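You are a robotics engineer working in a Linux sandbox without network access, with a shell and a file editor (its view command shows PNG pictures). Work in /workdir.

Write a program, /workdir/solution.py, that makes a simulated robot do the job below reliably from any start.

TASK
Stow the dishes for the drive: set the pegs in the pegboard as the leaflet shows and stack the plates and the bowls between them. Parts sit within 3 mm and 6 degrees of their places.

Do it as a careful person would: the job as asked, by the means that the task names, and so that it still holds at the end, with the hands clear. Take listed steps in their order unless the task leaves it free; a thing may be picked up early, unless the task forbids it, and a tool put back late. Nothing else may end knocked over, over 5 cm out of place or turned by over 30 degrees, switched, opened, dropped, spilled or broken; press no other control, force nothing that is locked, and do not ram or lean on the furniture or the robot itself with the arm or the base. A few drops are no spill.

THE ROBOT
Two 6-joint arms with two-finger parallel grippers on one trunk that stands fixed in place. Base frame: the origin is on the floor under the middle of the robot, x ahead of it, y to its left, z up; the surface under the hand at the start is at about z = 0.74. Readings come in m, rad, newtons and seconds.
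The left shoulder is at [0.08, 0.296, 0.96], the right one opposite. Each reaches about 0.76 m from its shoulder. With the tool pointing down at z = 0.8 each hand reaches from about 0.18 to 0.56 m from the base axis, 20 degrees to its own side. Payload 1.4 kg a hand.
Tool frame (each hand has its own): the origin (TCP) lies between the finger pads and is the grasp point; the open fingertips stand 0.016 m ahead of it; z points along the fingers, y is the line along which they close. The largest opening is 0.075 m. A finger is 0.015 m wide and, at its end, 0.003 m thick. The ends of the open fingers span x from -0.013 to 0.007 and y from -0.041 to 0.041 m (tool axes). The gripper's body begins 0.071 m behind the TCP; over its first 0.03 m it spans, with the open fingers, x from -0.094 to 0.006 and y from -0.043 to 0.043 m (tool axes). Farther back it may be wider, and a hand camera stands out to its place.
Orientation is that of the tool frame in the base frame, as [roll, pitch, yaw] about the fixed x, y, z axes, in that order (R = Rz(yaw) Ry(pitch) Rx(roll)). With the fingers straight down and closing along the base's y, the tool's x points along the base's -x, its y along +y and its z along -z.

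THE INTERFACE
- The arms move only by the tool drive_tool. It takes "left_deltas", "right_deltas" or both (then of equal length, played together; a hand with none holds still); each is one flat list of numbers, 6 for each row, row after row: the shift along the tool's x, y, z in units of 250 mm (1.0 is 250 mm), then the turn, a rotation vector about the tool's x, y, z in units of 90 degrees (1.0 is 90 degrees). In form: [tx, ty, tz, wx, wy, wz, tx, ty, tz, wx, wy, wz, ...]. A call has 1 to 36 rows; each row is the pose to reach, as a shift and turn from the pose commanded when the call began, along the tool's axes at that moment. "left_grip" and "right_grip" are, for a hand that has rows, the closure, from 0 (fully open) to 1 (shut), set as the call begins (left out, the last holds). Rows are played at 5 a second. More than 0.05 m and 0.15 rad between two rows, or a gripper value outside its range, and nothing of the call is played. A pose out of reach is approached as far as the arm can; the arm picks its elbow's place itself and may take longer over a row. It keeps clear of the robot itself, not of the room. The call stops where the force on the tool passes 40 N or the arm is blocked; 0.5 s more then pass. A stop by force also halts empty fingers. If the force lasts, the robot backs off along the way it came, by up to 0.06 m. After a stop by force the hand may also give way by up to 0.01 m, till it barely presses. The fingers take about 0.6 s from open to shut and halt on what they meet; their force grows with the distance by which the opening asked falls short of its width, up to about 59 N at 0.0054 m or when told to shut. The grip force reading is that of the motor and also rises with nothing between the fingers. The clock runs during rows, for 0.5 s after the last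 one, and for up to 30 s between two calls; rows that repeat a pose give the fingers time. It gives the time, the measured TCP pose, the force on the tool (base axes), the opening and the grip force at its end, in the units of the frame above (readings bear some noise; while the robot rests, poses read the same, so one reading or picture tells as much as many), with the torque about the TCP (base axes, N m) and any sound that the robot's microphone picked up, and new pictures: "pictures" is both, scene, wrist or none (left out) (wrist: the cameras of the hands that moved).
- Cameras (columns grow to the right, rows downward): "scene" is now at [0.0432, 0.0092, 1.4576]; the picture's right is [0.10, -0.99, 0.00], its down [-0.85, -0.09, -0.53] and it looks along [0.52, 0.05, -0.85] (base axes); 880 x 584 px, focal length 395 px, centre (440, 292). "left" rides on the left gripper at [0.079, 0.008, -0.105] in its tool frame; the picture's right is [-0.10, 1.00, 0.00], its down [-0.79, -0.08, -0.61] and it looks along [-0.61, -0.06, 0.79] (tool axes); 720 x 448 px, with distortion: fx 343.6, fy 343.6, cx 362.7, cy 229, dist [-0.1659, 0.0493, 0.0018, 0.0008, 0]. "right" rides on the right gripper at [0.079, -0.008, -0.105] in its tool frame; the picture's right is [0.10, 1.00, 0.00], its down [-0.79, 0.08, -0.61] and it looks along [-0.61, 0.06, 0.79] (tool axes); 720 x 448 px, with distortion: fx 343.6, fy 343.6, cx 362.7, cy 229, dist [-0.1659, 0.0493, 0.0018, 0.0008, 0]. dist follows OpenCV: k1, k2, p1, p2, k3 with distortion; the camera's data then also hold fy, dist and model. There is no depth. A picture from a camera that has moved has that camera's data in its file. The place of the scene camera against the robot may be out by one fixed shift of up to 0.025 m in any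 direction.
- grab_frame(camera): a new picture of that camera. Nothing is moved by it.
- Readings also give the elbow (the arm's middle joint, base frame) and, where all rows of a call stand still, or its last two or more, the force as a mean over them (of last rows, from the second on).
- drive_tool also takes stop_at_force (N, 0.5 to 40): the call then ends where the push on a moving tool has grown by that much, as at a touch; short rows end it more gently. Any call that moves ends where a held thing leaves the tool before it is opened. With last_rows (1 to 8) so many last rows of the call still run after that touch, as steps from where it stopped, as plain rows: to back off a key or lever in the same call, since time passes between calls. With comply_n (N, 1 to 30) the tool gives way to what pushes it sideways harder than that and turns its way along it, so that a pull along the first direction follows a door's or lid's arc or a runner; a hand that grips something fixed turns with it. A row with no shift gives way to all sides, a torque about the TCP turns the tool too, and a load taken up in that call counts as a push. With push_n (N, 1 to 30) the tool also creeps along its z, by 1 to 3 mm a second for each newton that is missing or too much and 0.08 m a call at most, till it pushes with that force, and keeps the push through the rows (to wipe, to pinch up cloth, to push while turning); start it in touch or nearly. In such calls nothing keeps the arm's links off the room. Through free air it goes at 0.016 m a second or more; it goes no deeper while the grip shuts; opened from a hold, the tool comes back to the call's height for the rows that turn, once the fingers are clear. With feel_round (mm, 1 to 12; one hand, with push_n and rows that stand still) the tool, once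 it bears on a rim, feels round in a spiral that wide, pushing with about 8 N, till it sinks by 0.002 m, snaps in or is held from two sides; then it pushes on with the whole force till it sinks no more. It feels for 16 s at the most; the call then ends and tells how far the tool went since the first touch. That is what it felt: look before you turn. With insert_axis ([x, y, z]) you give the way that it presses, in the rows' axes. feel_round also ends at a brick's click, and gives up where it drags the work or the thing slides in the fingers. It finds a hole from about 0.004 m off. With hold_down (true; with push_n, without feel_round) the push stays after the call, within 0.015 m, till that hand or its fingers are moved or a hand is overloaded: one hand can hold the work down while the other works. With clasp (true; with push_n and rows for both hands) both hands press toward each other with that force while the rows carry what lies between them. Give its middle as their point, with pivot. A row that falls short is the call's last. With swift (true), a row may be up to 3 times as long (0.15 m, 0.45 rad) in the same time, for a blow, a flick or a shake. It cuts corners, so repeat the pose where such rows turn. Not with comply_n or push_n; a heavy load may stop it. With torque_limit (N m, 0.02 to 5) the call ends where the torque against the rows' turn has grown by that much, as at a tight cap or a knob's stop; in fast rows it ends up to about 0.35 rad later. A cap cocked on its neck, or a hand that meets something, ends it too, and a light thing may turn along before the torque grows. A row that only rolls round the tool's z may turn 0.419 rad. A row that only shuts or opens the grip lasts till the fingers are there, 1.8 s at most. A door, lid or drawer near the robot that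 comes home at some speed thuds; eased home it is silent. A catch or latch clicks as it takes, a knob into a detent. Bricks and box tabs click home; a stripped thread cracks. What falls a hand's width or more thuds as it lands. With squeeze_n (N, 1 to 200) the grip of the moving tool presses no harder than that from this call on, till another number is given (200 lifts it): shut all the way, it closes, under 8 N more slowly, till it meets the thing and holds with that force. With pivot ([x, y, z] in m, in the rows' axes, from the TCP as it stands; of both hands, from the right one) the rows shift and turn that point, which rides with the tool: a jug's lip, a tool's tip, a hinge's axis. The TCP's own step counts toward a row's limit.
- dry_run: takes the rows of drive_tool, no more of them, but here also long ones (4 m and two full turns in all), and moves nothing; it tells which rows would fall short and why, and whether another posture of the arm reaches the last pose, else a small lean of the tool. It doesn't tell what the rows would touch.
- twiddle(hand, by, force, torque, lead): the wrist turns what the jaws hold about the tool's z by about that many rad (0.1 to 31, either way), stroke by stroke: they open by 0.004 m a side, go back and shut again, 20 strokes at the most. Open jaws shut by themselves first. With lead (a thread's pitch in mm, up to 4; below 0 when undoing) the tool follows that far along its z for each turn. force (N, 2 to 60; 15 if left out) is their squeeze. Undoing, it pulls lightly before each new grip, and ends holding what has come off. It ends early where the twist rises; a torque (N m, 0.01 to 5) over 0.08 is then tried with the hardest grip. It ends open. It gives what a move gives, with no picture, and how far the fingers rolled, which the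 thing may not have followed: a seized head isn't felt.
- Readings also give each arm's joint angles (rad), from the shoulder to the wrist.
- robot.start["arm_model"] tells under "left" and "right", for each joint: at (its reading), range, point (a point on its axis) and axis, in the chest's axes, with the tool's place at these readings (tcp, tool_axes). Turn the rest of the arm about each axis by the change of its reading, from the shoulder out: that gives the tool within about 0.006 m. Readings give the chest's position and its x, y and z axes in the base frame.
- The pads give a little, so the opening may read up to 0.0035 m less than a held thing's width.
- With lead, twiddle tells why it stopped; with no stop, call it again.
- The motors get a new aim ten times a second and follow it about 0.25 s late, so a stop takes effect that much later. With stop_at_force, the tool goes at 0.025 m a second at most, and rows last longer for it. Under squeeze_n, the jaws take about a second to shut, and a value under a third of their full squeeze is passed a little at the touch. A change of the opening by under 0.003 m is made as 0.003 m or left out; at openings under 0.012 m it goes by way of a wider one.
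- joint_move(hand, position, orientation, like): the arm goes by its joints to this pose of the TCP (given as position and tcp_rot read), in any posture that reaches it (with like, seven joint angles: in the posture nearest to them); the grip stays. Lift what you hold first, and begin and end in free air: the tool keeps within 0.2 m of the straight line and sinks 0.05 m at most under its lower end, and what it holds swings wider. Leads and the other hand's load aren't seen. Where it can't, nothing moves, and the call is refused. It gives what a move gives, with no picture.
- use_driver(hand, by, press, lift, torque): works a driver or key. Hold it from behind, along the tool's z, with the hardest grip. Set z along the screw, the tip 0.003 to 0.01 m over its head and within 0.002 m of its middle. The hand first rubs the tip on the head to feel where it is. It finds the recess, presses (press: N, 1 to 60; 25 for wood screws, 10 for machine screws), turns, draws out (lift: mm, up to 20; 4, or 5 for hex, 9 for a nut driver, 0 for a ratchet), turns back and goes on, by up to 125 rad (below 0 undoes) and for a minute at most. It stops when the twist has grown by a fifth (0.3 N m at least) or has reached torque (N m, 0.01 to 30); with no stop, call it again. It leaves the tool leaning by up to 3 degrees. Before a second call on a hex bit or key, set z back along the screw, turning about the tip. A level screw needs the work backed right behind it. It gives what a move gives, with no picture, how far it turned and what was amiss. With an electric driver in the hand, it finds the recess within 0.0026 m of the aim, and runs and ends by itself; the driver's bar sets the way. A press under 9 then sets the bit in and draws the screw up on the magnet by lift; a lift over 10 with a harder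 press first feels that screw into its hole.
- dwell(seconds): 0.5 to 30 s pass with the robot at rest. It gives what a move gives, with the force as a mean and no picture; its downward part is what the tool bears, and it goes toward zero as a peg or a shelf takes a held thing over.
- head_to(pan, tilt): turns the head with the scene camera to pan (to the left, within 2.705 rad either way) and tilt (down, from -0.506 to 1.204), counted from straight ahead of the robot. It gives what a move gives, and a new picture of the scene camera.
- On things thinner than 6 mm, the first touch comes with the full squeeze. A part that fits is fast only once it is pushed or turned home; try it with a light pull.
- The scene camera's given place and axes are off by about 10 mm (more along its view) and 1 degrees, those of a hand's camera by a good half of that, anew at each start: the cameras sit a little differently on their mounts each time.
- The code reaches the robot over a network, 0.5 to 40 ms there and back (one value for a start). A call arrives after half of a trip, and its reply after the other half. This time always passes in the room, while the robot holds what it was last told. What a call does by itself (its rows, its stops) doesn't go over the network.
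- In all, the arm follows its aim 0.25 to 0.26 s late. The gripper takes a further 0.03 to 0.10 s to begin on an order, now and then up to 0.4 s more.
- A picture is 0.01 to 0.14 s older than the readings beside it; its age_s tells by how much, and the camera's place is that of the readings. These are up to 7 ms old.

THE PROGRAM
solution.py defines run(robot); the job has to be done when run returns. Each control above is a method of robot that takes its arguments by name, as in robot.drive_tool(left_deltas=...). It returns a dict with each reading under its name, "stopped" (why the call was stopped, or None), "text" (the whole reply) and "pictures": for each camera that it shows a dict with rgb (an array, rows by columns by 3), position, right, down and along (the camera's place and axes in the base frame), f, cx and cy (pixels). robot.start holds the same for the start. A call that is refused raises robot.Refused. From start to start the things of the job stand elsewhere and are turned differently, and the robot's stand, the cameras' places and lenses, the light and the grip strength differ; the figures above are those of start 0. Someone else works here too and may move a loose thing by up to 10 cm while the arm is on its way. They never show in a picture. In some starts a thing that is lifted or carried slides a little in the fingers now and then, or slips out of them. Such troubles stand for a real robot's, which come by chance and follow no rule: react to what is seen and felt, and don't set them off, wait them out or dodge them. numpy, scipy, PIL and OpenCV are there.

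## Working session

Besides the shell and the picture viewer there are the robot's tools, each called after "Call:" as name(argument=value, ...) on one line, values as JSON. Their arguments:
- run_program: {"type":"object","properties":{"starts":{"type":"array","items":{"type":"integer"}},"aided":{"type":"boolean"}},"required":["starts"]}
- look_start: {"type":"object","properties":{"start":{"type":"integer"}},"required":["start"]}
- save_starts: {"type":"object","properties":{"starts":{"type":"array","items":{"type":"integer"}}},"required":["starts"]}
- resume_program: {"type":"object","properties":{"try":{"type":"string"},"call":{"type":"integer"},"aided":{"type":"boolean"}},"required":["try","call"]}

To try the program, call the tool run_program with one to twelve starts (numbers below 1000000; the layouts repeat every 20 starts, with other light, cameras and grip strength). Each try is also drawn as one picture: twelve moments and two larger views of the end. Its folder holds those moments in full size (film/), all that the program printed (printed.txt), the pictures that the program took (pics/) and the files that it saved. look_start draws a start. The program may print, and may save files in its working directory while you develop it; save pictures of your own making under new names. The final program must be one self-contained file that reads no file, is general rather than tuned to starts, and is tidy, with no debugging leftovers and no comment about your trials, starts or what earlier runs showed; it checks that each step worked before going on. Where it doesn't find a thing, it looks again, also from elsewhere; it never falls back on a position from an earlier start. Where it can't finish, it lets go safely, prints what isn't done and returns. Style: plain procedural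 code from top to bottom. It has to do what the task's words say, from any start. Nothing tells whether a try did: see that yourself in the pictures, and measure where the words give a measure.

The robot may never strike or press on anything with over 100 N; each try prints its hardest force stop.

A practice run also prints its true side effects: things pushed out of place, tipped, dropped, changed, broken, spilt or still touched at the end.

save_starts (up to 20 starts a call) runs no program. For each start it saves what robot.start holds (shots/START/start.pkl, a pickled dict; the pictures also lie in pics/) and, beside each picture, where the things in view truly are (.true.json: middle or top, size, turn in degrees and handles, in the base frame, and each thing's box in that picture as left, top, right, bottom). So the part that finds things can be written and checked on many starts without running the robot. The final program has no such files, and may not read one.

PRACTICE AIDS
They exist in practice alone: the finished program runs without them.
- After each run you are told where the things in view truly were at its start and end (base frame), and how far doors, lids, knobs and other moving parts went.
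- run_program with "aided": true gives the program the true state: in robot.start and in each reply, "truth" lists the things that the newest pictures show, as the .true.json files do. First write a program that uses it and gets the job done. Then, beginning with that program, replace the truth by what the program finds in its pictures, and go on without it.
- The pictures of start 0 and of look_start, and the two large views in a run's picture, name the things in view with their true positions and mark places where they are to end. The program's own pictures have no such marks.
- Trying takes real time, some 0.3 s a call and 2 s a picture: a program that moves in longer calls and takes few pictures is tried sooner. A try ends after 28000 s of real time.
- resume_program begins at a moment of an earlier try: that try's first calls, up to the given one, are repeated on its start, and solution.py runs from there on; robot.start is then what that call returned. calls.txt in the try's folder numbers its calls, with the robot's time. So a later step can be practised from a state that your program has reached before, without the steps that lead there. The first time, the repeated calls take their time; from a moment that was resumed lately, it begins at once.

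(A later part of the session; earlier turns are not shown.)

Call:
run_program(starts=[4,5,6,8,9,11,12,14,15,17,18,7], aided=true)

```text
start 4: the program ran to its end; ended at 620 s after 462 calls; force stops 0; side effects: none; picture: runs/019_start4/film.png
truly, at the start (base frame, m): dish pegboard middle [0.578, 0.104, 0.747], turned -91.0 degrees; short peg middle [0.387, 0.233, 0.771], turned -92.0 degrees; short peg middle [0.384, 0.153, 0.771], turned -92.0 degrees; short peg middle [0.382, 0.113, 0.771], turned -92.0 degrees; short peg middle [0.378, -0.007, 0.771], turned -92.0 degrees; tall peg middle [0.385, 0.193, 0.786], turned -92.0 degrees; tall peg middle [0.381, 0.073, 0.786], turned -92.0 degrees; tall peg middle [0.38, 0.033, 0.786], turned -92.0 degrees; tall peg middle [0.377, -0.047, 0.786], turned -92.0 degrees; camping plate middle [0.423, 0.377, 0.755], turned -96.0 degrees; camping plate middle [0.615, 0.408, 0.755], turned -68.0 degrees; camping bowl middle [0.383, -0.145, 0.764], turned -103.0 degrees; camping bowl middle [0.519, -0.262, 0.764], turned 87.0 degrees; camping bowl middle [0.56, -0.136, 0.764], turned -93.0 degrees; peg holder middle [0.382, 0.093, 0.748], turned -92.0 degrees; door side cookie middle [0.44, -0.465, 0.801], turned -90.0 degrees
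truly, at the end (base frame, m): dish pegboard middle [0.578, 0.104, 0.747], turned -91.0 degrees; short peg middle [0.638, 0.123, 0.769], turned -93.0 degrees; short peg middle [0.521, 0.245, 0.769], turned -57.0 degrees; short peg middle [0.641, 0.242, 0.769], turned -75.0 degrees; short peg middle [0.518, 0.125, 0.769], turned -111.0 degrees; tall peg middle [0.557, 0.084, 0.784], turned -83.0 degrees; tall peg middle [0.636, 0.043, 0.784], turned -75.0 degrees; tall peg middle [0.594, -0.037, 0.784], turned -108.0 degrees; tall peg middle [0.513, 0.008, 0.786], turned -70.0 degrees; camping plate middle [0.58, 0.185, 0.769], turned -132.0 degrees; camping plate middle [0.58, 0.184, 0.778], turned -107.0 degrees; camping bowl middle [0.574, 0.023, 0.778], turned -102.0 degrees; camping bowl middle [0.575, 0.024, 0.788], turned 127.0 degrees; camping bowl middle [0.576, 0.025, 0.798], turned -82.0 degrees; door side cookie middle [0.44, -0.465, 0.801], turned -90.0 degrees; window side cookie middle [0.515, -0.465, 0.801], turned 90.0 degrees
END t=620 real=1064

start 5: the program ran to its end; ended at 1475 s after 1344 calls; force stops 0; side effects: none; picture: runs/019_start5/film.png
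truly, at the start (base frame, m): dish pegboard middle [0.624, 0.168, 0.747], turned -97.0 degrees; short peg middle [0.47, 0.295, 0.771], turned -99.0 degrees; short peg middle [0.458, 0.216, 0.771], turned -99.0 degrees; short peg middle [0.452, 0.177, 0.771], turned -99.0 degrees; short peg middle [0.433, 0.058, 0.771], turned -99.0 degrees; tall peg middle [0.464, 0.256, 0.786], turned -99.0 degrees; tall peg middle [0.445, 0.137, 0.786], turned -99.0 degrees; tall peg middle [0.439, 0.098, 0.786], turned -99.0 degrees; tall peg middle [0.427, 0.018, 0.786], turned -99.0 degrees; camping plate middle [0.479, 0.48, 0.755], turned -92.0 degrees; camping plate middle [0.684, 0.474, 0.755], turned -62.0 degrees; camping bowl middle [0.442, -0.077, 0.764], turned -91.0 degrees; camping bowl middle [0.583, -0.226, 0.764], turned -59.0 degrees; camping bowl middle [0.598, -0.08, 0.764], turned -91.0 degrees; door side cookie middle [0.49, -0.415, 0.801], turned -90.0 degrees; peg holder middle [0.448, 0.157, 0.748], turned -99.0 degrees
truly, at the end (base frame, m): dish pegboard middle [0.626, 0.168, 0.747], turned -97.0 degrees; short peg middle [0.703, 0.3, 0.769], turned -85.0 degrees; tall peg middle [0.629, 0.026, 0.784], turned -116.0 degrees; tall peg middle [0.554, 0.076, 0.784], turned -97.0 degrees; camping plate middle [0.636, 0.247, 0.778], turned -87.0 degrees; camping bowl middle [0.616, 0.088, 0.778], turned -40.0 degrees; camping bowl middle [0.583, -0.226, 0.764], turned -59.0 degrees; camping bowl middle [0.579, -0.077, 0.764], turned -85.0 degrees; end wall cookie middle [0.64, -0.367, 0.793], turned -90.0 degrees; window side cookie middle [0.565, -0.415, 0.801], turned 90.0 degrees; peg holder middle [0.448, 0.157, 0.748], turned -99.0 degrees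; door side cookie middle [0.49, -0.415, 0.801], turned -90.0 degrees; large cookie holder middle [0.565, -0.415, 0.751], turned -90.0 degrees; leaflet middle [0.892, 0.086, 0.873], turned -81.0 degrees; end wall cookie middle [0.64, -0.463, 0.793], turned -90.0 degrees
Trouble: the short peg did not go into its hole
Trouble: the short peg did not go into its hole
Trouble: the plate does not sit in its place
Trouble: the bowl was missed
    r = f(*a, **k)
  File "solution.py", line 1201, in transfer
    take(kit, arm, way)
    ~~~~^^^^^^^^^^^^^^^
  File "solution.py", line 1264, in g
    r = f(*a, **k)
  File "solution.py", line 1072, in take
    raise Trouble(f"the {NAME[kind]} was missed")
<run_path>.Trouble: the bowl was missed

END t=1475 real=2629

start 6: the program ran to its end; ended at 622 s after 486 calls; force stops 0; side effects: none; picture: runs/019_start6/film.png
truly, at the start (base frame, m): dish pegboard middle [0.582, 0.03, 0.747], turned -94.0 degrees; short peg middle [0.42, 0.175, 0.771], turned -90.0 degrees; short peg middle [0.42, 0.095, 0.771], turned -90.0 degrees; short peg middle [0.42, 0.055, 0.771], turned -90.0 degrees; short peg middle [0.421, -0.065, 0.771], turned -90.0 degrees; tall peg middle [0.42, 0.135, 0.786], turned -90.0 degrees; tall peg middle [0.42, 0.015, 0.786], turned -90.0 degrees; tall peg middle [0.421, -0.025, 0.786], turned -90.0 degrees; tall peg middle [0.421, -0.105, 0.786], turned -90.0 degrees; camping plate middle [0.433, 0.342, 0.755], turned -86.0 degrees; camping plate middle [0.63, 0.306, 0.755], turned -84.0 degrees; camping bowl middle [0.384, -0.275, 0.764], turned -84.0 degrees; camping bowl middle [0.595, -0.354, 0.764], turned -101.0 degrees; camping bowl middle [0.555, -0.226, 0.764],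 turned -83.0 degrees; door side cookie middle [0.44, -0.565, 0.801], turned -90.0 degrees; window side cookie middle [0.515, -0.565, 0.801], turned 90.0 degrees
truly, at the end (base frame, m): dish pegboard middle [0.582, 0.03, 0.747], turned -94.0 degrees; short peg middle [0.643, 0.045, 0.769], turned -97.0 degrees; short peg middle [0.531, 0.173, 0.769], turned -48.0 degrees; short peg middle [0.651, 0.165, 0.769], turned -85.0 degrees; short peg middle [0.523, 0.054, 0.769], turned -111.0 degrees; tall peg middle [0.56, 0.011, 0.784], turned -111.0 degrees; tall peg middle [0.515, -0.066, 0.784], turned -102.0 degrees; tall peg middle [0.638, -0.034, 0.784], turned -102.0 degrees; tall peg middle [0.593, -0.111, 0.784], turned -93.0 degrees; camping plate middle [0.587, 0.11, 0.769], turned -128.0 degrees; camping plate middle [0.588, 0.11, 0.778], turned -115.0 degrees; camping bowl middle [0.576, -0.05, 0.798], turned -66.0 degrees; camping bowl middle [0.577, -0.05, 0.788], turned -57.0 degrees; camping bowl middle [0.577, -0.051, 0.778], turned -49.0 degrees; door side cookie middle [0.44, -0.565, 0.801], turned -90.0 degrees; window side cookie middle [0.515, -0.565, 0.801], turned 90.0 degrees
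END t=622 real=1007

start 8: the program ran to its end; ended at 635 s after 482 calls; force stops 0; side effects: none; picture: runs/019_start8/film.png
truly, at the start (base frame, m): dish pegboard middle [0.59, -0.025, 0.747], turned -92.0 degrees; short peg middle [0.377, 0.127, 0.771], turned -88.0 degrees; short peg middle [0.381, 0.047, 0.771], turned -88.0 degrees; short peg middle [0.382, 0.007, 0.771], turned -88.0 degrees; short peg middle [0.388, -0.113, 0.771], turned -88.0 degrees; tall peg middle [0.379, 0.087, 0.786], turned -88.0 degrees; tall peg middle [0.384, -0.033, 0.786], turned -88.0 degrees; tall peg middle [0.386, -0.073, 0.786], turned -88.0 degrees; tall peg middle [0.389, -0.152, 0.786], turned -88.0 degrees; camping plate middle [0.389, 0.247, 0.755], turned -93.0 degrees; camping plate middle [0.59, 0.313, 0.755], turned 158.0 degrees; camping bowl middle [0.382, -0.305, 0.764], turned -92.0 degrees; camping bowl middle [0.529, -0.41, 0.764], turned -71.0 degrees; camping bowl middle [0.577, -0.276, 0.764], turned -79.0 degrees; peg holder middle [0.383, -0.013, 0.748], turned -88.0 degrees
truly, at the end (base frame, m): dish pegboard middle [0.59, -0.025, 0.747], turned -92.0 degrees; short peg middle [0.655, 0.112, 0.769], turned -81.0 degrees; short peg middle [0.53, -0.003, 0.769], turned -98.0 degrees; short peg middle [0.535, 0.117, 0.769], turned -63.0 degrees; short peg middle [0.651, -0.007, 0.769], turned -72.0 degrees; tall peg middle [0.605, -0.166, 0.784], turned -126.0 degrees; tall peg middle [0.569, -0.045, 0.784], turned -99.0 degrees; tall peg middle [0.648, -0.087, 0.784], turned -107.0 degrees; tall peg middle [0.526, -0.123, 0.784], turned -99.0 degrees; camping plate middle [0.592, 0.055, 0.778], turned -141.0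 degrees; camping plate middle [0.592, 0.055, 0.769], turned 118.0 degrees; camping bowl middle [0.588, -0.105, 0.798], turned -59.0 degrees; camping bowl middle [0.587, -0.105, 0.788], turned -28.0 degrees; camping bowl middle [0.588, -0.104, 0.778], turned -74.0 degrees; door side cookie middle [0.44, -0.615, 0.801], turned -90.0 degrees; window side cookie middle [0.515, -0.615, 0.801], turned 90.0 degrees
END t=635 real=1037

start 9: the program ran to its end; ended at 115 s after 66 calls; force stops 0; side effects: none; picture: runs/019_start9/film.png
truly, at the start (base frame, m): dish pegboard middle [0.518, -0.025, 0.747], turned -91.0 degrees; short peg middle [0.327, 0.125, 0.771], turned -85.0 degrees; short peg middle [0.334, 0.045, 0.771], turned -85.0 degrees; short peg middle [0.337, 0.005, 0.771], turned -85.0 degrees; short peg middle [0.347, -0.114, 0.771], turned -85.0 degrees; tall peg middle [0.33, 0.085, 0.786], turned -85.0 degrees; tall peg middle [0.34, -0.035, 0.786], turned -85.0 degrees; tall peg middle [0.343, -0.075, 0.786], turned -85.0 degrees; tall peg middle [0.35, -0.154, 0.786], turned -85.0 degrees; camping plate middle [0.351, 0.278, 0.755], turned -91.0 degrees; camping plate middle [0.552, 0.272, 0.755], turned -113.0 degrees; camping bowl middle [0.404, -0.267, 0.764], turned -80.0 degrees; camping bowl middle [0.44, -0.422, 0.764], turned -120.0 degrees; camping bowl middle [0.543, -0.267, 0.764], turned -90.0 degrees; peg holder middle [0.339, -0.015, 0.748], turned -85.0 degrees
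truly, at the end (base frame, m): dish pegboard middle [0.518, -0.025, 0.747], turned -91.0 degrees; short peg middle [0.328, 0.125, 0.771], turned -85.0 degrees; short peg middle [0.334, 0.045, 0.771], turned -85.0 degrees; short peg middle [0.581, 0.113, 0.769], turned -61.0 degrees; short peg middle [0.347, -0.114, 0.771], turned -85.0 degrees; tall peg middle [0.331, 0.085, 0.786], turned -85.0 degrees; tall peg middle [0.34, -0.035, 0.786], turned -85.0 degrees; tall peg middle [0.343, -0.075, 0.786], turned -85.0 degrees; tall peg middle [0.35, -0.154, 0.786], turned -85.0 degrees; camping plate middle [0.351, 0.278, 0.755], turned -91.0 degrees; camping plate middle [0.552, 0.272, 0.755], turned -113.0 degrees; camping bowl middle [0.404, -0.267, 0.764], turned -80.0 degrees; camping bowl middle [0.44, -0.422, 0.764], turned -120.0 degrees; camping bowl middle [0.543, -0.267, 0.764], turned -90.0 degrees; peg holder middle [0.339, -0.015, 0.748], turned -85.0 degrees; door side cookie middle [0.39, -0.615, 0.801], turned -90.0 degrees
Trouble: the left arm was held up (out of reach)
Trouble: the left arm was held up (out of reach)
Trouble: the left arm was held up (out of reach)
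Trouble: the left arm was held up (out of reach)

  File "solution.py", line 271, in drive
    play(arm, aims, rest, opening)
    ~~~~^^^^^^^^^^^^^^^^^^^^^^^^^^
  File "solution.py", line 251, in play
    raise Trouble(f"the {name} arm was held up ({reply['stopped'] or 'out of reach'})")
<run_path>.Trouble: the left arm was held up (out of reach)

END t=115 real=183

start 11: the program ran to its end; ended at 711 s after 567 calls; force stops 0; side effects: none; picture: runs/019_start11/film.png
truly, at the start (base frame, m): dish pegboard middle [0.532, 0.033, 0.747], turned -86.0 degrees; short peg middle [0.361, 0.139, 0.771], turned -95.0 degrees; short peg middle [0.355, 0.059, 0.771], turned -95.0 degrees; short peg middle [0.351, 0.02, 0.771], turned -95.0 degrees; short peg middle [0.342, -0.1, 0.771], turned -95.0 degrees; tall peg middle [0.358, 0.099, 0.786], turned -95.0 degrees; tall peg middle [0.348, -0.02, 0.786], turned -95.0 degrees; tall peg middle [0.345, -0.06, 0.786], turned -95.0 degrees; tall peg middle [0.338, -0.14, 0.786], turned -95.0 degrees; camping plate middle [0.379, 0.326, 0.755], turned -85.0 degrees; camping plate middle [0.584, 0.306, 0.755], turned -81.0 degrees; camping bowl middle [0.326, -0.26, 0.764], turned -80.0 degrees; camping bowl middle [0.48, -0.385, 0.764], turned -85.0 degrees; camping bowl middle [0.581, -0.229, 0.764], turned -77.0 degrees; peg holder middle [0.35, 0.0, 0.748], turned -95.0 degrees
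truly, at the end (base frame, m): dish pegboard middle [0.532, 0.033, 0.747], turned -86.0 degrees; short peg middle [0.591, 0.057, 0.769], turned -82.0 degrees; short peg middle [0.471, 0.048, 0.769], turned -72.0 degrees; short peg middle [0.582, 0.177, 0.769], turned -54.0 degrees; short peg middle [0.462, 0.168, 0.769], turned -99.0 degrees; tall peg middle [0.563, -0.105, 0.784], turned -133.0 degrees; tall peg middle [0.514, 0.012, 0.784], turned -106.0 degrees; tall peg middle [0.596, -0.023, 0.784], turned -100.0 degrees; tall peg middle [0.477, -0.074, 0.786], turned -94.0 degrees; camping plate middle [0.527, 0.113, 0.778], turned -135.0 degrees; camping plate middle [0.526, 0.113, 0.769], turned -114.0 degrees; camping bowl middle [0.538, -0.044, 0.798], turned -100.0 degrees; camping bowl middle [0.538, -0.045, 0.788], turned -53.0 degrees; camping bowl middle [0.537, -0.047, 0.778], turned -53.0 degrees; door side cookie middle [0.39, -0.565, 0.801], turned -90.0 degrees; window side cookie middle [0.465, -0.565, 0.801], turned 90.0 degrees
Trouble: the right arm was held up (stopped in row 5 (right hand): the held thing left the tool; the commanded pose is now the measured one)
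END t=711 real=1195

start 12: the program ran to its end; ended at 384 s after 254 calls; force stops 0; side effects: none; picture: runs/019_start12/film.png
truly, at the start (base frame, m): dish pegboard middle [0.588, -0.045, 0.747], turned -85.0 degrees; short peg middle [0.345, 0.087, 0.771], turned -90.0 degrees; short peg middle [0.344, 0.007, 0.771], turned -90.0 degrees; short peg middle [0.344, -0.033, 0.771], turned -90.0 degrees; short peg middle [0.343, -0.153, 0.771], turned -90.0 degrees; tall peg middle [0.345, 0.047, 0.786], turned -90.0 degrees; tall peg middle [0.344, -0.073, 0.786], turned -90.0 degrees; tall peg middle [0.343, -0.113, 0.786], turned -90.0 degrees; tall peg middle [0.343, -0.193, 0.786], turned -90.0 degrees; camping plate middle [0.407, 0.259, 0.755], turned -71.0 degrees; camping plate middle [0.623, 0.262, 0.755], turned 1.0 degrees; camping bowl middle [0.404, -0.285, 0.764], turned -92.0 degrees; camping bowl middle [0.385, -0.43, 0.764], turned -66.0 degrees; camping bowl middle [0.598, -0.306, 0.764], turned -71.0 degrees; peg holder middle [0.344, -0.053, 0.748], turned -90.0 degrees; door side cookie middle [0.44, -0.615, 0.801], turned -90.0 degrees
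truly, at the end (base frame, m): dish pegboard middle [0.588, -0.045, 0.747], turned -85.0 degrees; short peg middle [0.635, 0.1, 0.769], turned -76.0 degrees; short peg middle [0.646, -0.019, 0.769], turned -86.0 degrees; short peg middle [0.516, 0.09, 0.769], turned -67.0 degrees; short peg middle [0.526, -0.03, 0.769], turned -58.0 degrees; tall peg middle [0.621, -0.182, 0.784], turned -130.0 degrees; tall peg middle [0.537, -0.15, 0.784], turned -121.0 degrees; tall peg middle [0.57, -0.066, 0.784], turned -83.0 degrees; tall peg middle [0.343, -0.193, 0.786], turned -91.0 degrees; camping plate middle [0.407, 0.259, 0.755], turned -71.0 degrees; camping plate middle [0.623, 0.262, 0.755], turned 1.0 degrees; camping bowl middle [0.404, -0.285, 0.764], turned -92.0 degrees; camping bowl middle [0.385, -0.43, 0.764], turned -66.0 degrees; camping bowl middle [0.598, -0.306, 0.764], turned -71.0 degrees; leaflet middle [0.812, -0.027, 0.873], turned -89.0 degrees; end wall cookie middle [0.59, -0.567, 0.793], turned -90.0 degrees
Trouble: the tall peg is not seen in the hand
Trouble: the tall peg is not seen in the hand
Trouble: the tall peg is not seen in the hand
Trouble: the tall peg is not where it was
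ile "solution.py", line 1201, in transfer
    take(kit, arm, way)
    ~~~~^^^^^^^^^^^^^^^
  File "solution.py", line 1264, in g
    r = f(*a, **k)
  File "solution.py", line 1062, in take
    raise Trouble(f"the {NAME[kind]} is not where it was")
<run_path>.Trouble: the tall peg is not where it was

END t=384 real=653

start 14: the program ran to its end; ended at 595 s after 459 calls; force stops 0; side effects: none; picture: runs/019_start14/film.png
truly, at the start (base frame, m): dish pegboard middle [0.568, 0.118, 0.747], turned -91.0 degrees; short peg middle [0.358, 0.25, 0.771], turned -83.0 degrees; short peg middle [0.368, 0.171, 0.771], turned -83.0 degrees; short peg middle [0.373, 0.131, 0.771], turned -83.0 degrees; short peg middle [0.387, 0.012, 0.771], turned -83.0 degrees; tall peg middle [0.363, 0.21, 0.786], turned -83.0 degrees; tall peg middle [0.377, 0.091, 0.786], turned -83.0 degrees; tall peg middle [0.382, 0.051, 0.786], turned -83.0 degrees; tall peg middle [0.392, -0.028, 0.786], turned -83.0 degrees; camping plate middle [0.422, 0.456, 0.755], turned -105.0 degrees; camping plate middle [0.6, 0.395, 0.755], turned -90.0 degrees; camping bowl middle [0.393, -0.126, 0.764], turned -84.0 degrees; camping bowl middle [0.46, -0.272, 0.764], turned 144.0 degrees; camping bowl middle [0.648, -0.14, 0.764], turned -118.0 degrees; peg holder middle [0.375, 0.111, 0.748], turned -83.0 degrees
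truly, at the end (base frame, m): dish pegboard middle [0.568, 0.118, 0.747], turned -91.0 degrees; short peg middle [0.629, 0.136, 0.769], turned -68.0 degrees; short peg middle [0.512, 0.26, 0.769], turned -40.0 degrees; short peg middle [0.632, 0.256, 0.769], turned -40.0 degrees; short peg middle [0.509, 0.14, 0.769], turned -58.0 degrees; tall peg middle [0.506, 0.019, 0.784], turned -76.0 degrees; tall peg middle [0.627, 0.056, 0.784], turned -67.0 degrees; tall peg middle [0.548, 0.098, 0.784], turned -58.0 degrees; tall peg middle [0.585, -0.023, 0.784], turned -68.0 degrees; camping plate middle [0.57, 0.197, 0.778], turned -161.0 degrees; camping plate middle [0.569, 0.198, 0.769], turned -118.0 degrees; camping bowl middle [0.567, 0.038, 0.778], turned -94.0 degrees; camping bowl middle [0.567, 0.038, 0.798], turned 175.0 degrees; camping bowl middle [0.567, 0.037, 0.788], turned -102.0 degrees; door side cookie middle [0.44, -0.465, 0.801], turned -90.0 degrees; window side cookie middle [0.515, -0.465, 0.801], turned 90.0 degrees
Trouble: the left arm was held up (stopped in row 5 (left hand): the held thing left the tool; the commanded pose is now the measured one)
END t=595 real=1038

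start 15: the program ran to its end; ended at 574 s after 444 calls; force stops 0; side effects: none; picture: runs/019_start15/film.png
truly, at the start (base frame, m): dish pegboard middle [0.475, 0.01, 0.747], turned -88.0 degrees; short peg middle [0.33, 0.139, 0.771], turned -93.0 degrees; short peg middle [0.325, 0.06, 0.771], turned -93.0 degrees; short peg middle [0.323, 0.02, 0.771], turned -93.0 degrees; short peg middle [0.317, -0.1, 0.771], turned -93.0 degrees; tall peg middle [0.327, 0.1, 0.786], turned -93.0 degrees; tall peg middle [0.321, -0.02, 0.786], turned -93.0 degrees; tall peg middle [0.319, -0.06, 0.786], turned -93.0 degrees; tall peg middle [0.314, -0.14, 0.786], turned -93.0 degrees; camping plate middle [0.371, 0.332, 0.755], turned -76.0 degrees; camping plate middle [0.597, 0.276, 0.755], turned -89.0 degrees; camping bowl middle [0.42, -0.251, 0.764], turned -93.0 degrees; camping bowl middle [0.369, -0.387, 0.764], turned 111.0 degrees; camping bowl middle [0.545, -0.235, 0.764], turned -90.0 degrees; peg holder middle [0.322, 0.0, 0.748], turned -93.0 degrees
truly, at the end (base frame, m): dish pegboard middle [0.475, 0.01, 0.747], turned -88.0 degrees; short peg middle [0.412, 0.148, 0.769], turned -108.0 degrees; short peg middle [0.532, 0.151, 0.769], turned -56.0 degrees; short peg middle [0.535, 0.032, 0.769], turned -73.0 degrees; short peg middle [0.415, 0.028, 0.769], turned -46.0 degrees; tall peg middle [0.499, -0.129, 0.784], turned -128.0 degrees; tall peg middle [0.456, -0.011, 0.784], turned -100.0 degrees; tall peg middle [0.537, -0.049, 0.784], turned -109.0 degrees; tall peg middle [0.418, -0.092, 0.784], turned -119.0 degrees; camping plate middle [0.473, 0.09, 0.778], turned -147.0 degrees; camping plate middle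 [0.474, 0.091, 0.769], turned -123.0 degrees; camping bowl middle [0.478, -0.07, 0.778], turned -81.0 degrees; camping bowl middle [0.477, -0.071, 0.798], turned 130.0 degrees; camping bowl middle [0.478, -0.07, 0.788], turned -70.0 degrees; door side cookie middle [0.39, -0.565, 0.801], turned -90.0 degrees; window side cookie middle [0.465, -0.565, 0.801], turned 90.0 degrees
END t=574 real=949

start 17: the program ran to its end; ended at 566 s after 427 calls; force stops 0; side effects: none; picture: runs/019_start17/film.png
truly, at the start (base frame, m): dish pegboard middle [0.52, 0.117, 0.747], turned -99.0 degrees; short peg middle [0.31, 0.235, 0.771], turned -81.0 degrees; short peg middle [0.322, 0.156, 0.771], turned -81.0 degrees; short peg middle [0.328, 0.116, 0.771], turned -81.0 degrees; short peg middle [0.346, -0.002, 0.771], turned -81.0 degrees; tall peg middle [0.316, 0.196, 0.786], turned -81.0 degrees; tall peg middle [0.334, 0.077, 0.786], turned -81.0 degrees; tall peg middle [0.34, 0.037, 0.786], turned -81.0 degrees; tall peg middle [0.352, -0.042, 0.786], turned -81.0 degrees; camping plate middle [0.349, 0.415, 0.755], turned -93.0 degrees; camping plate middle [0.551, 0.433, 0.755], turned -92.0 degrees; camping bowl middle [0.378, -0.139, 0.764], turned -87.0 degrees; camping bowl middle [0.548, -0.282, 0.764], turned -169.0 degrees; camping bowl middle [0.572, -0.134, 0.764], turned -82.0 degrees; door side cookie middle [0.39, -0.465, 0.801], turned -90.0 degrees; window side cookie middle [0.465, -0.465, 0.801], turned 90.0 degrees
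truly, at the end (base frame, m): dish pegboard middle [0.52, 0.116, 0.747], turned -99.0 degrees; short peg middle [0.482, 0.264, 0.769], turned -143.0 degrees; short peg middle [0.464, 0.145, 0.769], turned -62.0 degrees; short peg middle [0.583, 0.127, 0.769], turned -63.0 degrees; short peg middle [0.601, 0.246, 0.769], turned -43.0 degrees; tall peg middle [0.446, 0.027, 0.784], turned -62.0 degrees; tall peg middle [0.57, 0.048, 0.784], turned -72.0 degrees; tall peg middle [0.519, -0.025, 0.784], turned -72.0 degrees; tall peg middle [0.497, 0.1, 0.784], turned -54.0 degrees; camping plate middle [0.532, 0.197, 0.778], turned -171.0 degrees; camping plate middle [0.532, 0.197, 0.769], turned -155.0 degrees; camping bowl middle [0.507, 0.038, 0.778], turned -48.0 degrees; camping bowl middle [0.507, 0.037, 0.798], turned -141.0 degrees; camping bowl middle [0.508, 0.037, 0.788], turned -64.0 degrees; door side cookie middle [0.39, -0.465, 0.801], turned -90.0 degrees; window side cookie middle [0.465, -0.465, 0.801], turned 90.0 degrees
END t=566 real=929

start 18: the program ran to its end; ended at 95 s after 47 calls; force stops 0; side effects: none; picture: runs/019_start18/film.png
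truly, at the start (base frame, m): dish pegboard middle [0.456, 0.174, 0.747], turned -80.0 degrees; short peg middle [0.246, 0.32, 0.771], turned -86.0 degrees; short peg middle [0.252, 0.24, 0.771], turned -86.0 degrees; short peg middle [0.254, 0.2, 0.771], turned -86.0 degrees; short peg middle [0.263, 0.08, 0.771], turned -86.0 degrees; tall peg middle [0.249, 0.28, 0.786], turned -86.0 degrees; tall peg middle [0.257, 0.16, 0.786], turned -86.0 degrees; tall peg middle [0.26, 0.12, 0.786], turned -86.0 degrees; tall peg middle [0.265, 0.04, 0.786], turned -86.0 degrees; camping plate middle [0.318, 0.495, 0.755], turned -94.0 degrees; camping plate middle [0.503, 0.493, 0.755], turned -93.0 degrees; camping bowl middle [0.291, -0.075, 0.764], turned -86.0 degrees; camping bowl middle [0.326, -0.228, 0.764], turned 43.0 degrees; camping bowl middle [0.497, -0.088, 0.764], turned -87.0 degrees; peg holder middle [0.256, 0.18, 0.748], turned -86.0 degrees; door side cookie middle [0.34, -0.415, 0.801], turned -90.0 degrees
truly, at the end (base frame, m): dish pegboard middle [0.456, 0.174, 0.747], turned -80.0 degrees; short peg middle [0.246, 0.32, 0.771], turned -86.0 degrees; short peg middle [0.252, 0.24, 0.771], turned -86.0 degrees; short peg middle [0.254, 0.2, 0.771], turned -86.0 degrees; short peg middle [0.263, 0.08, 0.771], turned -86.0 degrees; tall peg middle [0.249, 0.28, 0.786], turned -86.0 degrees; tall peg middle [0.257, 0.16, 0.786], turned -86.0 degrees; tall peg middle [0.26, 0.12, 0.786], turned -86.0 degrees; tall peg middle [0.265, 0.04, 0.786], turned -86.0 degrees; camping plate middle [0.318, 0.495, 0.755], turned -94.0 degrees; camping plate middle [0.503, 0.493, 0.755], turned -93.0 degrees; camping bowl middle [0.291, -0.075, 0.764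], turned -86.0 degrees; camping bowl middle [0.326, -0.228, 0.764], turned 43.0 degrees; camping bowl middle [0.497, -0.088, 0.764], turned -87.0 degrees; peg holder middle [0.256, 0.18, 0.748], turned -86.0 degrees; door side cookie middle [0.34, -0.415, 0.801], turned -90.0 degrees
Trouble: the left arm was held up (out of reach)
Trouble: the left arm was held up (out of reach)
Trouble: the left arm was held up (out of reach)
Trouble: the left arm was held up (out of reach)

  File "solution.py", line 271, in drive
    play(arm, aims, rest, opening)
    ~~~~^^^^^^^^^^^^^^^^^^^^^^^^^^
  File "solution.py", line 251, in play
    raise Trouble(f"the {name} arm was held up ({reply['stopped'] or 'out of reach'})")
<run_path>.Trouble: the left arm was held up (out of reach)

END t=95 real=140

start 7: the program ran to its end; ended at 676 s after 534 calls; force stops 0; side effects: none; picture: runs/019_start7/film.png
truly, at the start (base frame, m): dish pegboard middle [0.521, 0.137, 0.747], turned -91.0 degrees; short peg middle [0.35, 0.256, 0.771], turned -86.0 degrees; short peg middle [0.355, 0.176, 0.771], turned -86.0 degrees; short peg middle [0.358, 0.136, 0.771], turned -86.0 degrees; short peg middle [0.367, 0.017, 0.771], turned -86.0 degrees; tall peg middle [0.353, 0.216, 0.786], turned -86.0 degrees; tall peg middle [0.361, 0.097, 0.786], turned -86.0 degrees; tall peg middle [0.364, 0.057, 0.786], turned -86.0 degrees; tall peg middle [0.37, -0.023, 0.786], turned -86.0 degrees; camping plate middle [0.379, 0.413, 0.755], turned -87.0 degrees; camping plate middle [0.63, 0.4, 0.755], turned -87.0 degrees; camping bowl middle [0.331, -0.157, 0.764], turned -90.0 degrees; camping bowl middle [0.505, -0.283, 0.764], turned -95.0 degrees; camping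 bowl middle [0.495, -0.133, 0.764], turned -90.0 degrees; door side cookie middle [0.39, -0.465, 0.801], turned -90.0 degrees; window side cookie middle [0.465, -0.465, 0.801], turned 90.0 degrees
truly, at the end (base frame, m): dish pegboard middle [0.521, 0.137, 0.747], turned -91.0 degrees; short peg middle [0.463, 0.278, 0.769], turned -132.0 degrees; short peg middle [0.461, 0.158, 0.769], turned -60.0 degrees; short peg middle [0.581, 0.156, 0.769], turned -60.0 degrees; short peg middle [0.584, 0.275, 0.769], turned -87.0 degrees; tall peg middle [0.5, 0.117, 0.784], turned -96.0 degrees; tall peg middle [0.538, -0.004, 0.784], turned -87.0 degrees; tall peg middle [0.459, 0.038, 0.784], turned -87.0 degrees; tall peg middle [0.579, 0.075, 0.784], turned -69.0 degrees; camping plate middle [0.522, 0.217, 0.769], turned -149.0 degrees; camping plate middle [0.52, 0.218, 0.778], turned -123.0 degrees; camping bowl middle [0.518, 0.057, 0.778], turned -72.0 degrees; camping bowl middle [0.519, 0.057, 0.798], turned -61.0 degrees; camping bowl middle [0.518, 0.056, 0.788], turned -34.0 degrees; door side cookie middle [0.39, -0.465, 0.801], turned -90.0 degrees; window side cookie middle [0.465, -0.465, 0.801], turned 90.0 degrees
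END t=676 real=1116
```

```bash
cd /workdir && wc -l src/*.py && cat src/00_head.py src/05_geometry.py src/10_kinematics.py src/15_motion.py
```

```text
   55 src/00_head.py
   82 src/05_geometry.py
   92 src/10_kinematics.py
  125 src/15_motion.py
   74 src/20_cameras.py
  118 src/25_board.py
  159 src/30_shapes.py
  153 src/40_plan.py
   28 src/50_travel.py
   48 src/55_survey.py
   73 src/60_calibration.py
  201 src/70_steps.py
   41 src/80_run.py
 1249 total
"""Stow the dishes: set the pegs as the leaflet shows, then stack the plates and bowls between them.

The grid of holes in the pegboard is the yardstick for everything. Each arm calibrates its joints and
its camera against it, and every grasp and placing is guided and checked by the hand's camera.
"""
from itertools import permutations

import cv2
import numpy as np
from scipy.optimize import least_squares

# The kit (m). The board's frame lies in the middle of its top, x away from the red stripe, y to the left.
# A peg's frame lies in its shoulder and a dish's in the middle of its white rim, both with z upward.
TABLE_Z = 0.74
BOARD_Z = 0.754
HOLDER_Z = 0.756
PITCH = 0.04
HOLE_RADIUS = 0.004
ROWS, COLUMNS = 4, 8
STRIPE_EDGES = (-0.086, -0.08)
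PEG_RADIUS = 0.01
PIN_LENGTH = 0.011
PEG_LENGTH = {"short": 0.042, "tall": 0.072}
DISH = {
    "plate": {"radius": 0.0715, "height": 0.0303, "nesting": 0.0092, "count": 2, "pegs": "short"},
    "bowl": {"radius": 0.0501, "height": 0.0478, "nesting": 0.01, "count": 3, "pegs": "tall"},
}
WALL_SLOPE = 0.44

# The leaflet: places as (row from the stripe, column from the right end).
PEG_NODES = {"short": [(3, 7), (3, 4), (0, 7), (0, 4)], "tall": [(3, 2), (2, 0), (1, 3), (0, 1)]}
STACK_NODE = {"plate": (1.5, 5.5), "bowl": (1.5, 1.5)}

# The arms.
JOINTS = [0, 1, 3, 4, 5, 6]
CREEPING = [1, 3, 4]
DEAD_BAND = np.array([0.004, 0.0, 0.016, 0.016, 0.012, 0.013])
SHOULDER_FRICTION = 0.063
CREEP_STRIDE = np.array([0.008, 0.008, 0.008, 0.02, 0.02, 0.02])
STIFFNESS = np.array([80.0, 80.0, 80.0, 10.0, 10.0, 10.0])
HAND_CENTRE = np.array([-0.04, 0.0, -0.12])
FULL_OPENING = 0.075
FINGERTIP = np.array([0.0052, 0.002, 0.016])

UP = np.array([0.0, 0.0, 1.0])
OTHER, DARK, WHITE, TABLE, WOOD, BROWN, ORANGE, TEAL = range(8)
COLOUR = {"short": BROWN, "tall": WHITE, "plate": TEAL, "bowl": ORANGE}
NAME = {"short": "short peg", "tall": "tall peg", "plate": "plate", "bowl": "bowl"}
WOOD_RGB = np.array([170.0, 136.0, 89.0])


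class Trouble(Exception):
    """A step did not work out."""


# ---------------------------------------------------------------- geometry

def turn(vector):
    return cv2.Rodrigues(np.array(vector, float))[0]


def turn_vector(matrix):
    axis = np.array([matrix[2, 1] - matrix[1, 2], matrix[0, 2] - matrix[2, 0], matrix[1, 0] - matrix[0, 1]]) / 2
    size = np.linalg.norm(axis)
    return axis * np.arctan2(size, (np.trace(matrix) - 1) / 2) / max(size, 1e-12)


def frame(position=(0, 0, 0), rotation=np.eye(3)):
    pose = np.eye(4)
    pose[:3, :3] = rotation
    pose[:3, 3] = position
    return pose


def nudge(six):
    """The pose made of a shift and a rotation vector."""
    return frame(six[:3], turn(six[3:]))


def invert(pose):
    return frame(-pose[:3, :3].T @ pose[:3, 3], pose[:3, :3].T)


def apply(pose, points):
    return np.asarray(points, float) @ pose[:3, :3].T + pose[:3, 3]


def shifted(pose, shift):
    return frame(pose[:3, 3] + shift, pose[:3, :3])


def unit(vector):
    return vector / np.maximum(np.linalg.norm(vector, axis=-1, keepdims=True), 1e-12)


def tidy_rotation(matrix):
    left, _, right = np.linalg.svd(matrix)
    return left @ right


def heading(pose):
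    return np.arctan2(pose[1, 0], pose[0, 0])


def spin(angle):
    return frame(rotation=turn(angle * UP))


def upright(pose, axis=UP):
    """The pose turned the shortest way until its z lies along the axis."""
    hinge = np.cross(pose[:3, 2], axis)
    return frame(pose[:3, 3], turn(unit(hinge) * np.arctan2(np.linalg.norm(hinge), pose[:3, 2] @ axis)) @ pose[:3, :3])


def lean(pose):
    return np.arccos(np.clip(pose[2, 2], -1, 1))


def apart(pose, other):
    return np.linalg.norm(pose[:2, 3] - other[:2, 3])


def circle(radius, height=0.0, count=36):
    angles = np.arange(count) * 2 * np.pi / count
    return np.c_[radius * np.cos(angles), radius * np.sin(angles), np.full(count, height)]


def hand_pose(position, yaw, tilt, roll=0.0):
    """Fingers down, swung by tilt toward the direction yaw and by roll toward its left."""
    return frame(position, turn(yaw * UP) @ turn([roll, 0, 0]) @ turn([0, -tilt, 0]) @ np.diag([-1.0, 1.0, -1.0]))


def between(start, end, share):
    rotation = start[:3, :3] @ turn(share * turn_vector(start[:3, :3].T @ end[:3, :3]))
    return frame(start[:3, 3] + share * (end[:3, 3] - start[:3, 3]), rotation)


# ---------------------------------------------------------------- kinematics

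def make_arm(robot, name):
    model = robot.start["arm_model"][name]
    chest = np.array(robot.start["chest position"])
    arm = {
        "robot": robot, "name": name, "side": 1 if name == "left" else -1,
        "zero": np.array(model["at"])[JOINTS], "range": np.array(model["range"])[JOINTS],
        "points": np.array(model["point"])[JOINTS] + chest, "axes": unit(np.array(model["axis"])[JOINTS]),
        "tool": frame(model["tcp"] + chest, tidy_rotation(np.array(model["tool_axes"]).T)),
        "lag": np.zeros(6), "errors": np.zeros(18), "sightings": [], "tips": None,
        "gains": np.ones(3), "held": None, "parked": False, "calibrated": False,
    }
    arm["range"] += [0.04, -0.04]
    arm["range"][2, 0] = 0.45
    read_arm(arm, robot.start)
    arm["mount"] = invert(forward(arm, arm["q"])[0]) @ camera_pose(robot.start["pictures"][name])
    return arm


def forward(arm, q):
    """Tool pose and Jacobian at the joint angles q."""
    chain, points, axes = np.eye(4), [], []
    for point, axis, angle in zip(arm["points"], arm["axes"], q - arm["zero"]):
        points.append(apply(chain, point))
        axes.append(chain[:3, :3] @ axis)
        rotation = turn(axis * angle)
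        chain = chain @ frame(point - rotation @ point, rotation)
    pose, axes = chain @ arm["tool"], np.array(axes)
    return pose, np.vstack([np.cross(axes, pose[:3, 3] - np.array(points)).T, axes.T])


def true_forward(arm, q, errors=None):
    """As forward, with the calibrated errors: joint offsets, sag under gravity and the place of the stand."""
    errors = arm["errors"] if errors is None else errors
    pose, jacobian = forward(arm, q)
    weight = pose[:3, :3] @ HAND_CENTRE
    load = -jacobian[2] - np.cross(jacobian[3:].T, weight)[:, 2]
    sag = np.array([0.0, errors[12], 0.02 + errors[13], 0.1 + errors[14], 0.1 + errors[14], 0.0])
    pose, jacobian = forward(arm, q + errors[:6] + sag * load)
    return shifted(pose, errors[15:18]), jacobian


def pose_error(goal, pose):
    return np.r_[goal[:3, 3] - pose[:3, 3], turn_vector(goal[:3, :3] @ pose[:3, :3].T)]


def inverse(arm, goal, q, model=true_forward):
    """Joint angles for a pose, starting from q, and how far they miss it."""
    scale = np.array([1, 1, 1, 0.2, 0.2, 0.2])
    for _ in range(25):
        pose, jacobian = model(arm, q)
        miss, jacobian = scale * pose_error(goal, pose), scale[:, None] * jacobian
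        if np.linalg.norm(miss) < 5e-5:
            break
        step = np.linalg.solve(jacobian.T @ jacobian + 2e-5 * np.eye(6), jacobian.T @ miss)
        q = np.clip(q + step / max(1.0, np.abs(step).max() / 0.5), *arm["range"].T)
    return q, np.linalg.norm(miss)


def read_arm(arm, reply):
    name = arm["name"]
    roll, pitch, yaw = reply[name + "_tcp_rot"]
    pose = frame(reply[name + "_position"], turn(yaw * UP) @ turn([0, pitch, 0]) @ turn([roll, 0, 0]))
    q = np.array(reply[name + "_joint angles"])[JOINTS]
    reached, jacobian = forward(arm, q)
    scale = np.array([5, 5, 5, 1, 1, 1.0])
    jacobian = scale[:, None] * jacobian
    arm["q"] = q + np.linalg.solve(jacobian.T @ jacobian + np.eye(6), jacobian.T @ (scale * pose_error(pose, reached)))
    arm["opening"] = reply[name + "_gripper_width"]


def tool_pose(arm):
    return true_forward(arm, arm["q"])[0]


def arm_base(arm):
    """The point on the arm's upright first axis at the shoulder's height."""
    return np.r_[arm["points"][0, :2], arm["points"][1, 2]] + arm["errors"][15:18]


def azimuth(arm, pose):
    x, y = pose[:2, 3] - arm_base(arm)[:2]
    return np.arctan2(y, x)


def point_jacobian(arm, point, q=None):
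    """Where a point of the tool is, and how it moves with each joint."""
    pose, jacobian = true_forward(arm, arm["q"] if q is None else q)
    return apply(pose, point), jacobian[:3] + np.cross(jacobian[3:].T, pose[:3, :3] @ point).T


# ---------------------------------------------------------------- motion

def play(arm, aims, rest=2, opening=None):
    """Send aims for the joints as rows. arm["lag"] keeps how far the joints trail their aims."""
    name, origin = arm["name"], invert(forward(arm, arm["q"] + arm["lag"])[0])
    rows = [np.eye(4)]
    for aim in aims:
        last, pose = rows[-1], origin @ forward(arm, aim)[0]
        gap = pose_error(pose, last)
        count = int(max(np.linalg.norm(gap[:3]) / 0.048, np.linalg.norm(gap[3:]) / 0.145)) + 1
        rows += [between(last, pose, (k + 1) / count) for k in range(count)]
    rows += [rows[-1]] * rest
    grip = {} if opening is None else {name + "_grip": float(1 - opening / FULL_OPENING)}
    arm["parked"] = False
    for first in range(1, len(rows), 36):
        part = [invert(rows[first - 1]) @ row for row in rows[first:first + 36]]
        deltas = [np.r_[row[:3, 3] / 0.25, turn_vector(row[:3, :3]) / (np.pi / 2)] for row in part]
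        reply = arm["robot"].drive_tool(**{name + "_deltas": np.ravel(deltas).tolist()}, **grip)
        read_arm(arm, reply)
        if reply["stopped"] or "out of reach" in reply["text"]:
            arm["lag"] = np.zeros(6)
            raise Trouble(f"the {name} arm was held up ({reply['stopped'] or 'out of reach'})")
    arm["lag"] = aims[-1] - arm["q"]


def dead_band(arm, q):
    """How far each joint's aim must lead to overcome its friction, which grows with the shoulder's load."""
    lever = apply(forward(arm, q)[0], HAND_CENTRE)[:2] - arm["points"][0, :2]
    return DEAD_BAND + np.eye(6)[1] * SHOULDER_FRICTION * np.linalg.norm(lever)


def drive(arm, path, rest=2, opening=None):
    """Follow joint angles, with each joint's aim led by its dead band."""
    aims, last, way, run_up = [], arm["q"], arm["lag"] / dead_band(arm, arm["q"]), np.zeros(6)
    for q in path:
        step = q - last
        moves = np.abs(step) > 0.0005
        run_up = np.where(moves & (step * run_up < 0), 0.0, run_up) + step
        way = np.where(moves, np.sign(step), way)
        aims.append(q + way * dead_band(arm, q))
        last = q
    play(arm, aims, rest, opening)
    # A joint that slid to a stop trails its aim by the dead band, which sets the reckoning right again.
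    short = (last - arm["q"]) * np.sign(run_up)
    slid = (np.abs(run_up) > 0.01) & (np.abs(run_up) - short > 0.004) & (np.abs(short) < 0.025)
    arm["lag"] = np.where(slid, dead_band(arm, last) * np.sign(run_up), arm["lag"])


def swing(arm, start, end, share):
    """A pose between two others, on an arc round the arm's base."""
    angles = azimuth(arm, start), azimuth(arm, end)
    axis = frame(arm_base(arm))
    ends = [spin(-angle) @ invert(axis) @ pose for angle, pose in zip(angles, (start, end))]
    return axis @ spin(angles[0] + share * (angles[1] - angles[0])) @ between(*ends, share)


def move(arm, *legs, **options):
    """Go through legs of (pose, metres per row)."""
    q, pose, path = arm["q"], tool_pose(arm), []
    for goal, stride in legs:
        gap = pose_error(goal, pose)
        count = int(max(np.linalg.norm(gap[:3]) / stride, np.linalg.norm(gap[3:]) / (3.5 * stride))) + 1
        for k in range(count):
            q, miss = inverse(arm, swing(arm, pose, goal, (k + 1) / count), q)
            path.append(q)
        if miss > 0.02:
            raise Trouble(f"a pose is out of the {arm['name']} arm's reach")
        pose = goal
    drive(arm, path, **options)


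def easy_lag(arm):
    """A lead at which no joint moves or presses."""
    limit = dead_band(arm, arm["q"]) * [0.2, 0.6, 0.2, 0.3, 0.3, 0.3]
    return np.clip(arm["lag"], -limit, limit)


def creep(arm, step, slack, tries=4, touching=False):
    """Turn the joints by a small step, urging each on till it is within its slack of it."""
    goal, band = arm["q"] + step, dead_band(arm, arm["q"])
    for attempt in range(tries):
        q, way = arm["q"], np.sign(goal - arm["q"])
        moves = (np.abs(goal - q) > slack) & (step != 0)
        if not moves.any():
            return
        lag = np.where(moves, way * np.maximum(arm["lag"] * way + 0.1 * band * (attempt > 0), 0.9 * band), easy_lag(arm))
        count = int(np.max(np.abs(goal - q) * moves / CREEP_STRIDE)) + 1
        play(arm, [q + lag + moves * (goal - q) * (k + 1) / count for k in range(count)])
        if not touching:
            arm["lag"] = np.where(moves & ((arm["q"] - q) * way > 0.004), band * way, arm["lag"])


def settle(arm, point, target, within, hold_height=False, **options):
    """Creep with the shoulder and the wrist until a point of the tool is at the target.

    With hold_height the shoulder waits, so that a later turn of it alone takes the point there.
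    """
    place, jacobian = point_jacobian(arm, point)
    step = np.zeros(6)
    step[CREEPING] = np.clip(np.linalg.solve(jacobian[:, CREEPING], target - place), -0.1, 0.1)
    step[1] *= not hold_height
    creep(arm, step, within * np.array([1, 2, 1, 1, 1, 1]) / np.linalg.norm(jacobian + 1e-9, axis=0), **options)


def lower(arm, point, height, **options):
    """Bring a point of the tool to a height, or lightly onto what is in its way, and return where it got to.

    The shoulder alone turns, which keeps the point on a known arc whatever the friction does.
    """
    place, jacobian = point_jacobian(arm, point)
    creep(arm, np.eye(6)[1] * (height - place[2]) / jacobian[2, 1], 0.0025 / abs(jacobian[2, 1]), **options)
    return point_jacobian(arm, point)[0][2]


def press(arm, point, force):
    """Lead the aims so that a point of the tool pushes with a force."""
    torque = point_jacobian(arm, point)[1].T @ force
    play(arm, [arm["q"] + torque / STIFFNESS + dead_band(arm, arm["q"]) * np.sign(torque) * [0, 1, 1, 0, 0, 0]])


def set_fingers(arm, opening):
    play(arm, [arm["q"] + easy_lag(arm)], rest=1)
    play(arm, [arm["q"] + easy_lag(arm)], rest=3, opening=opening)
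```

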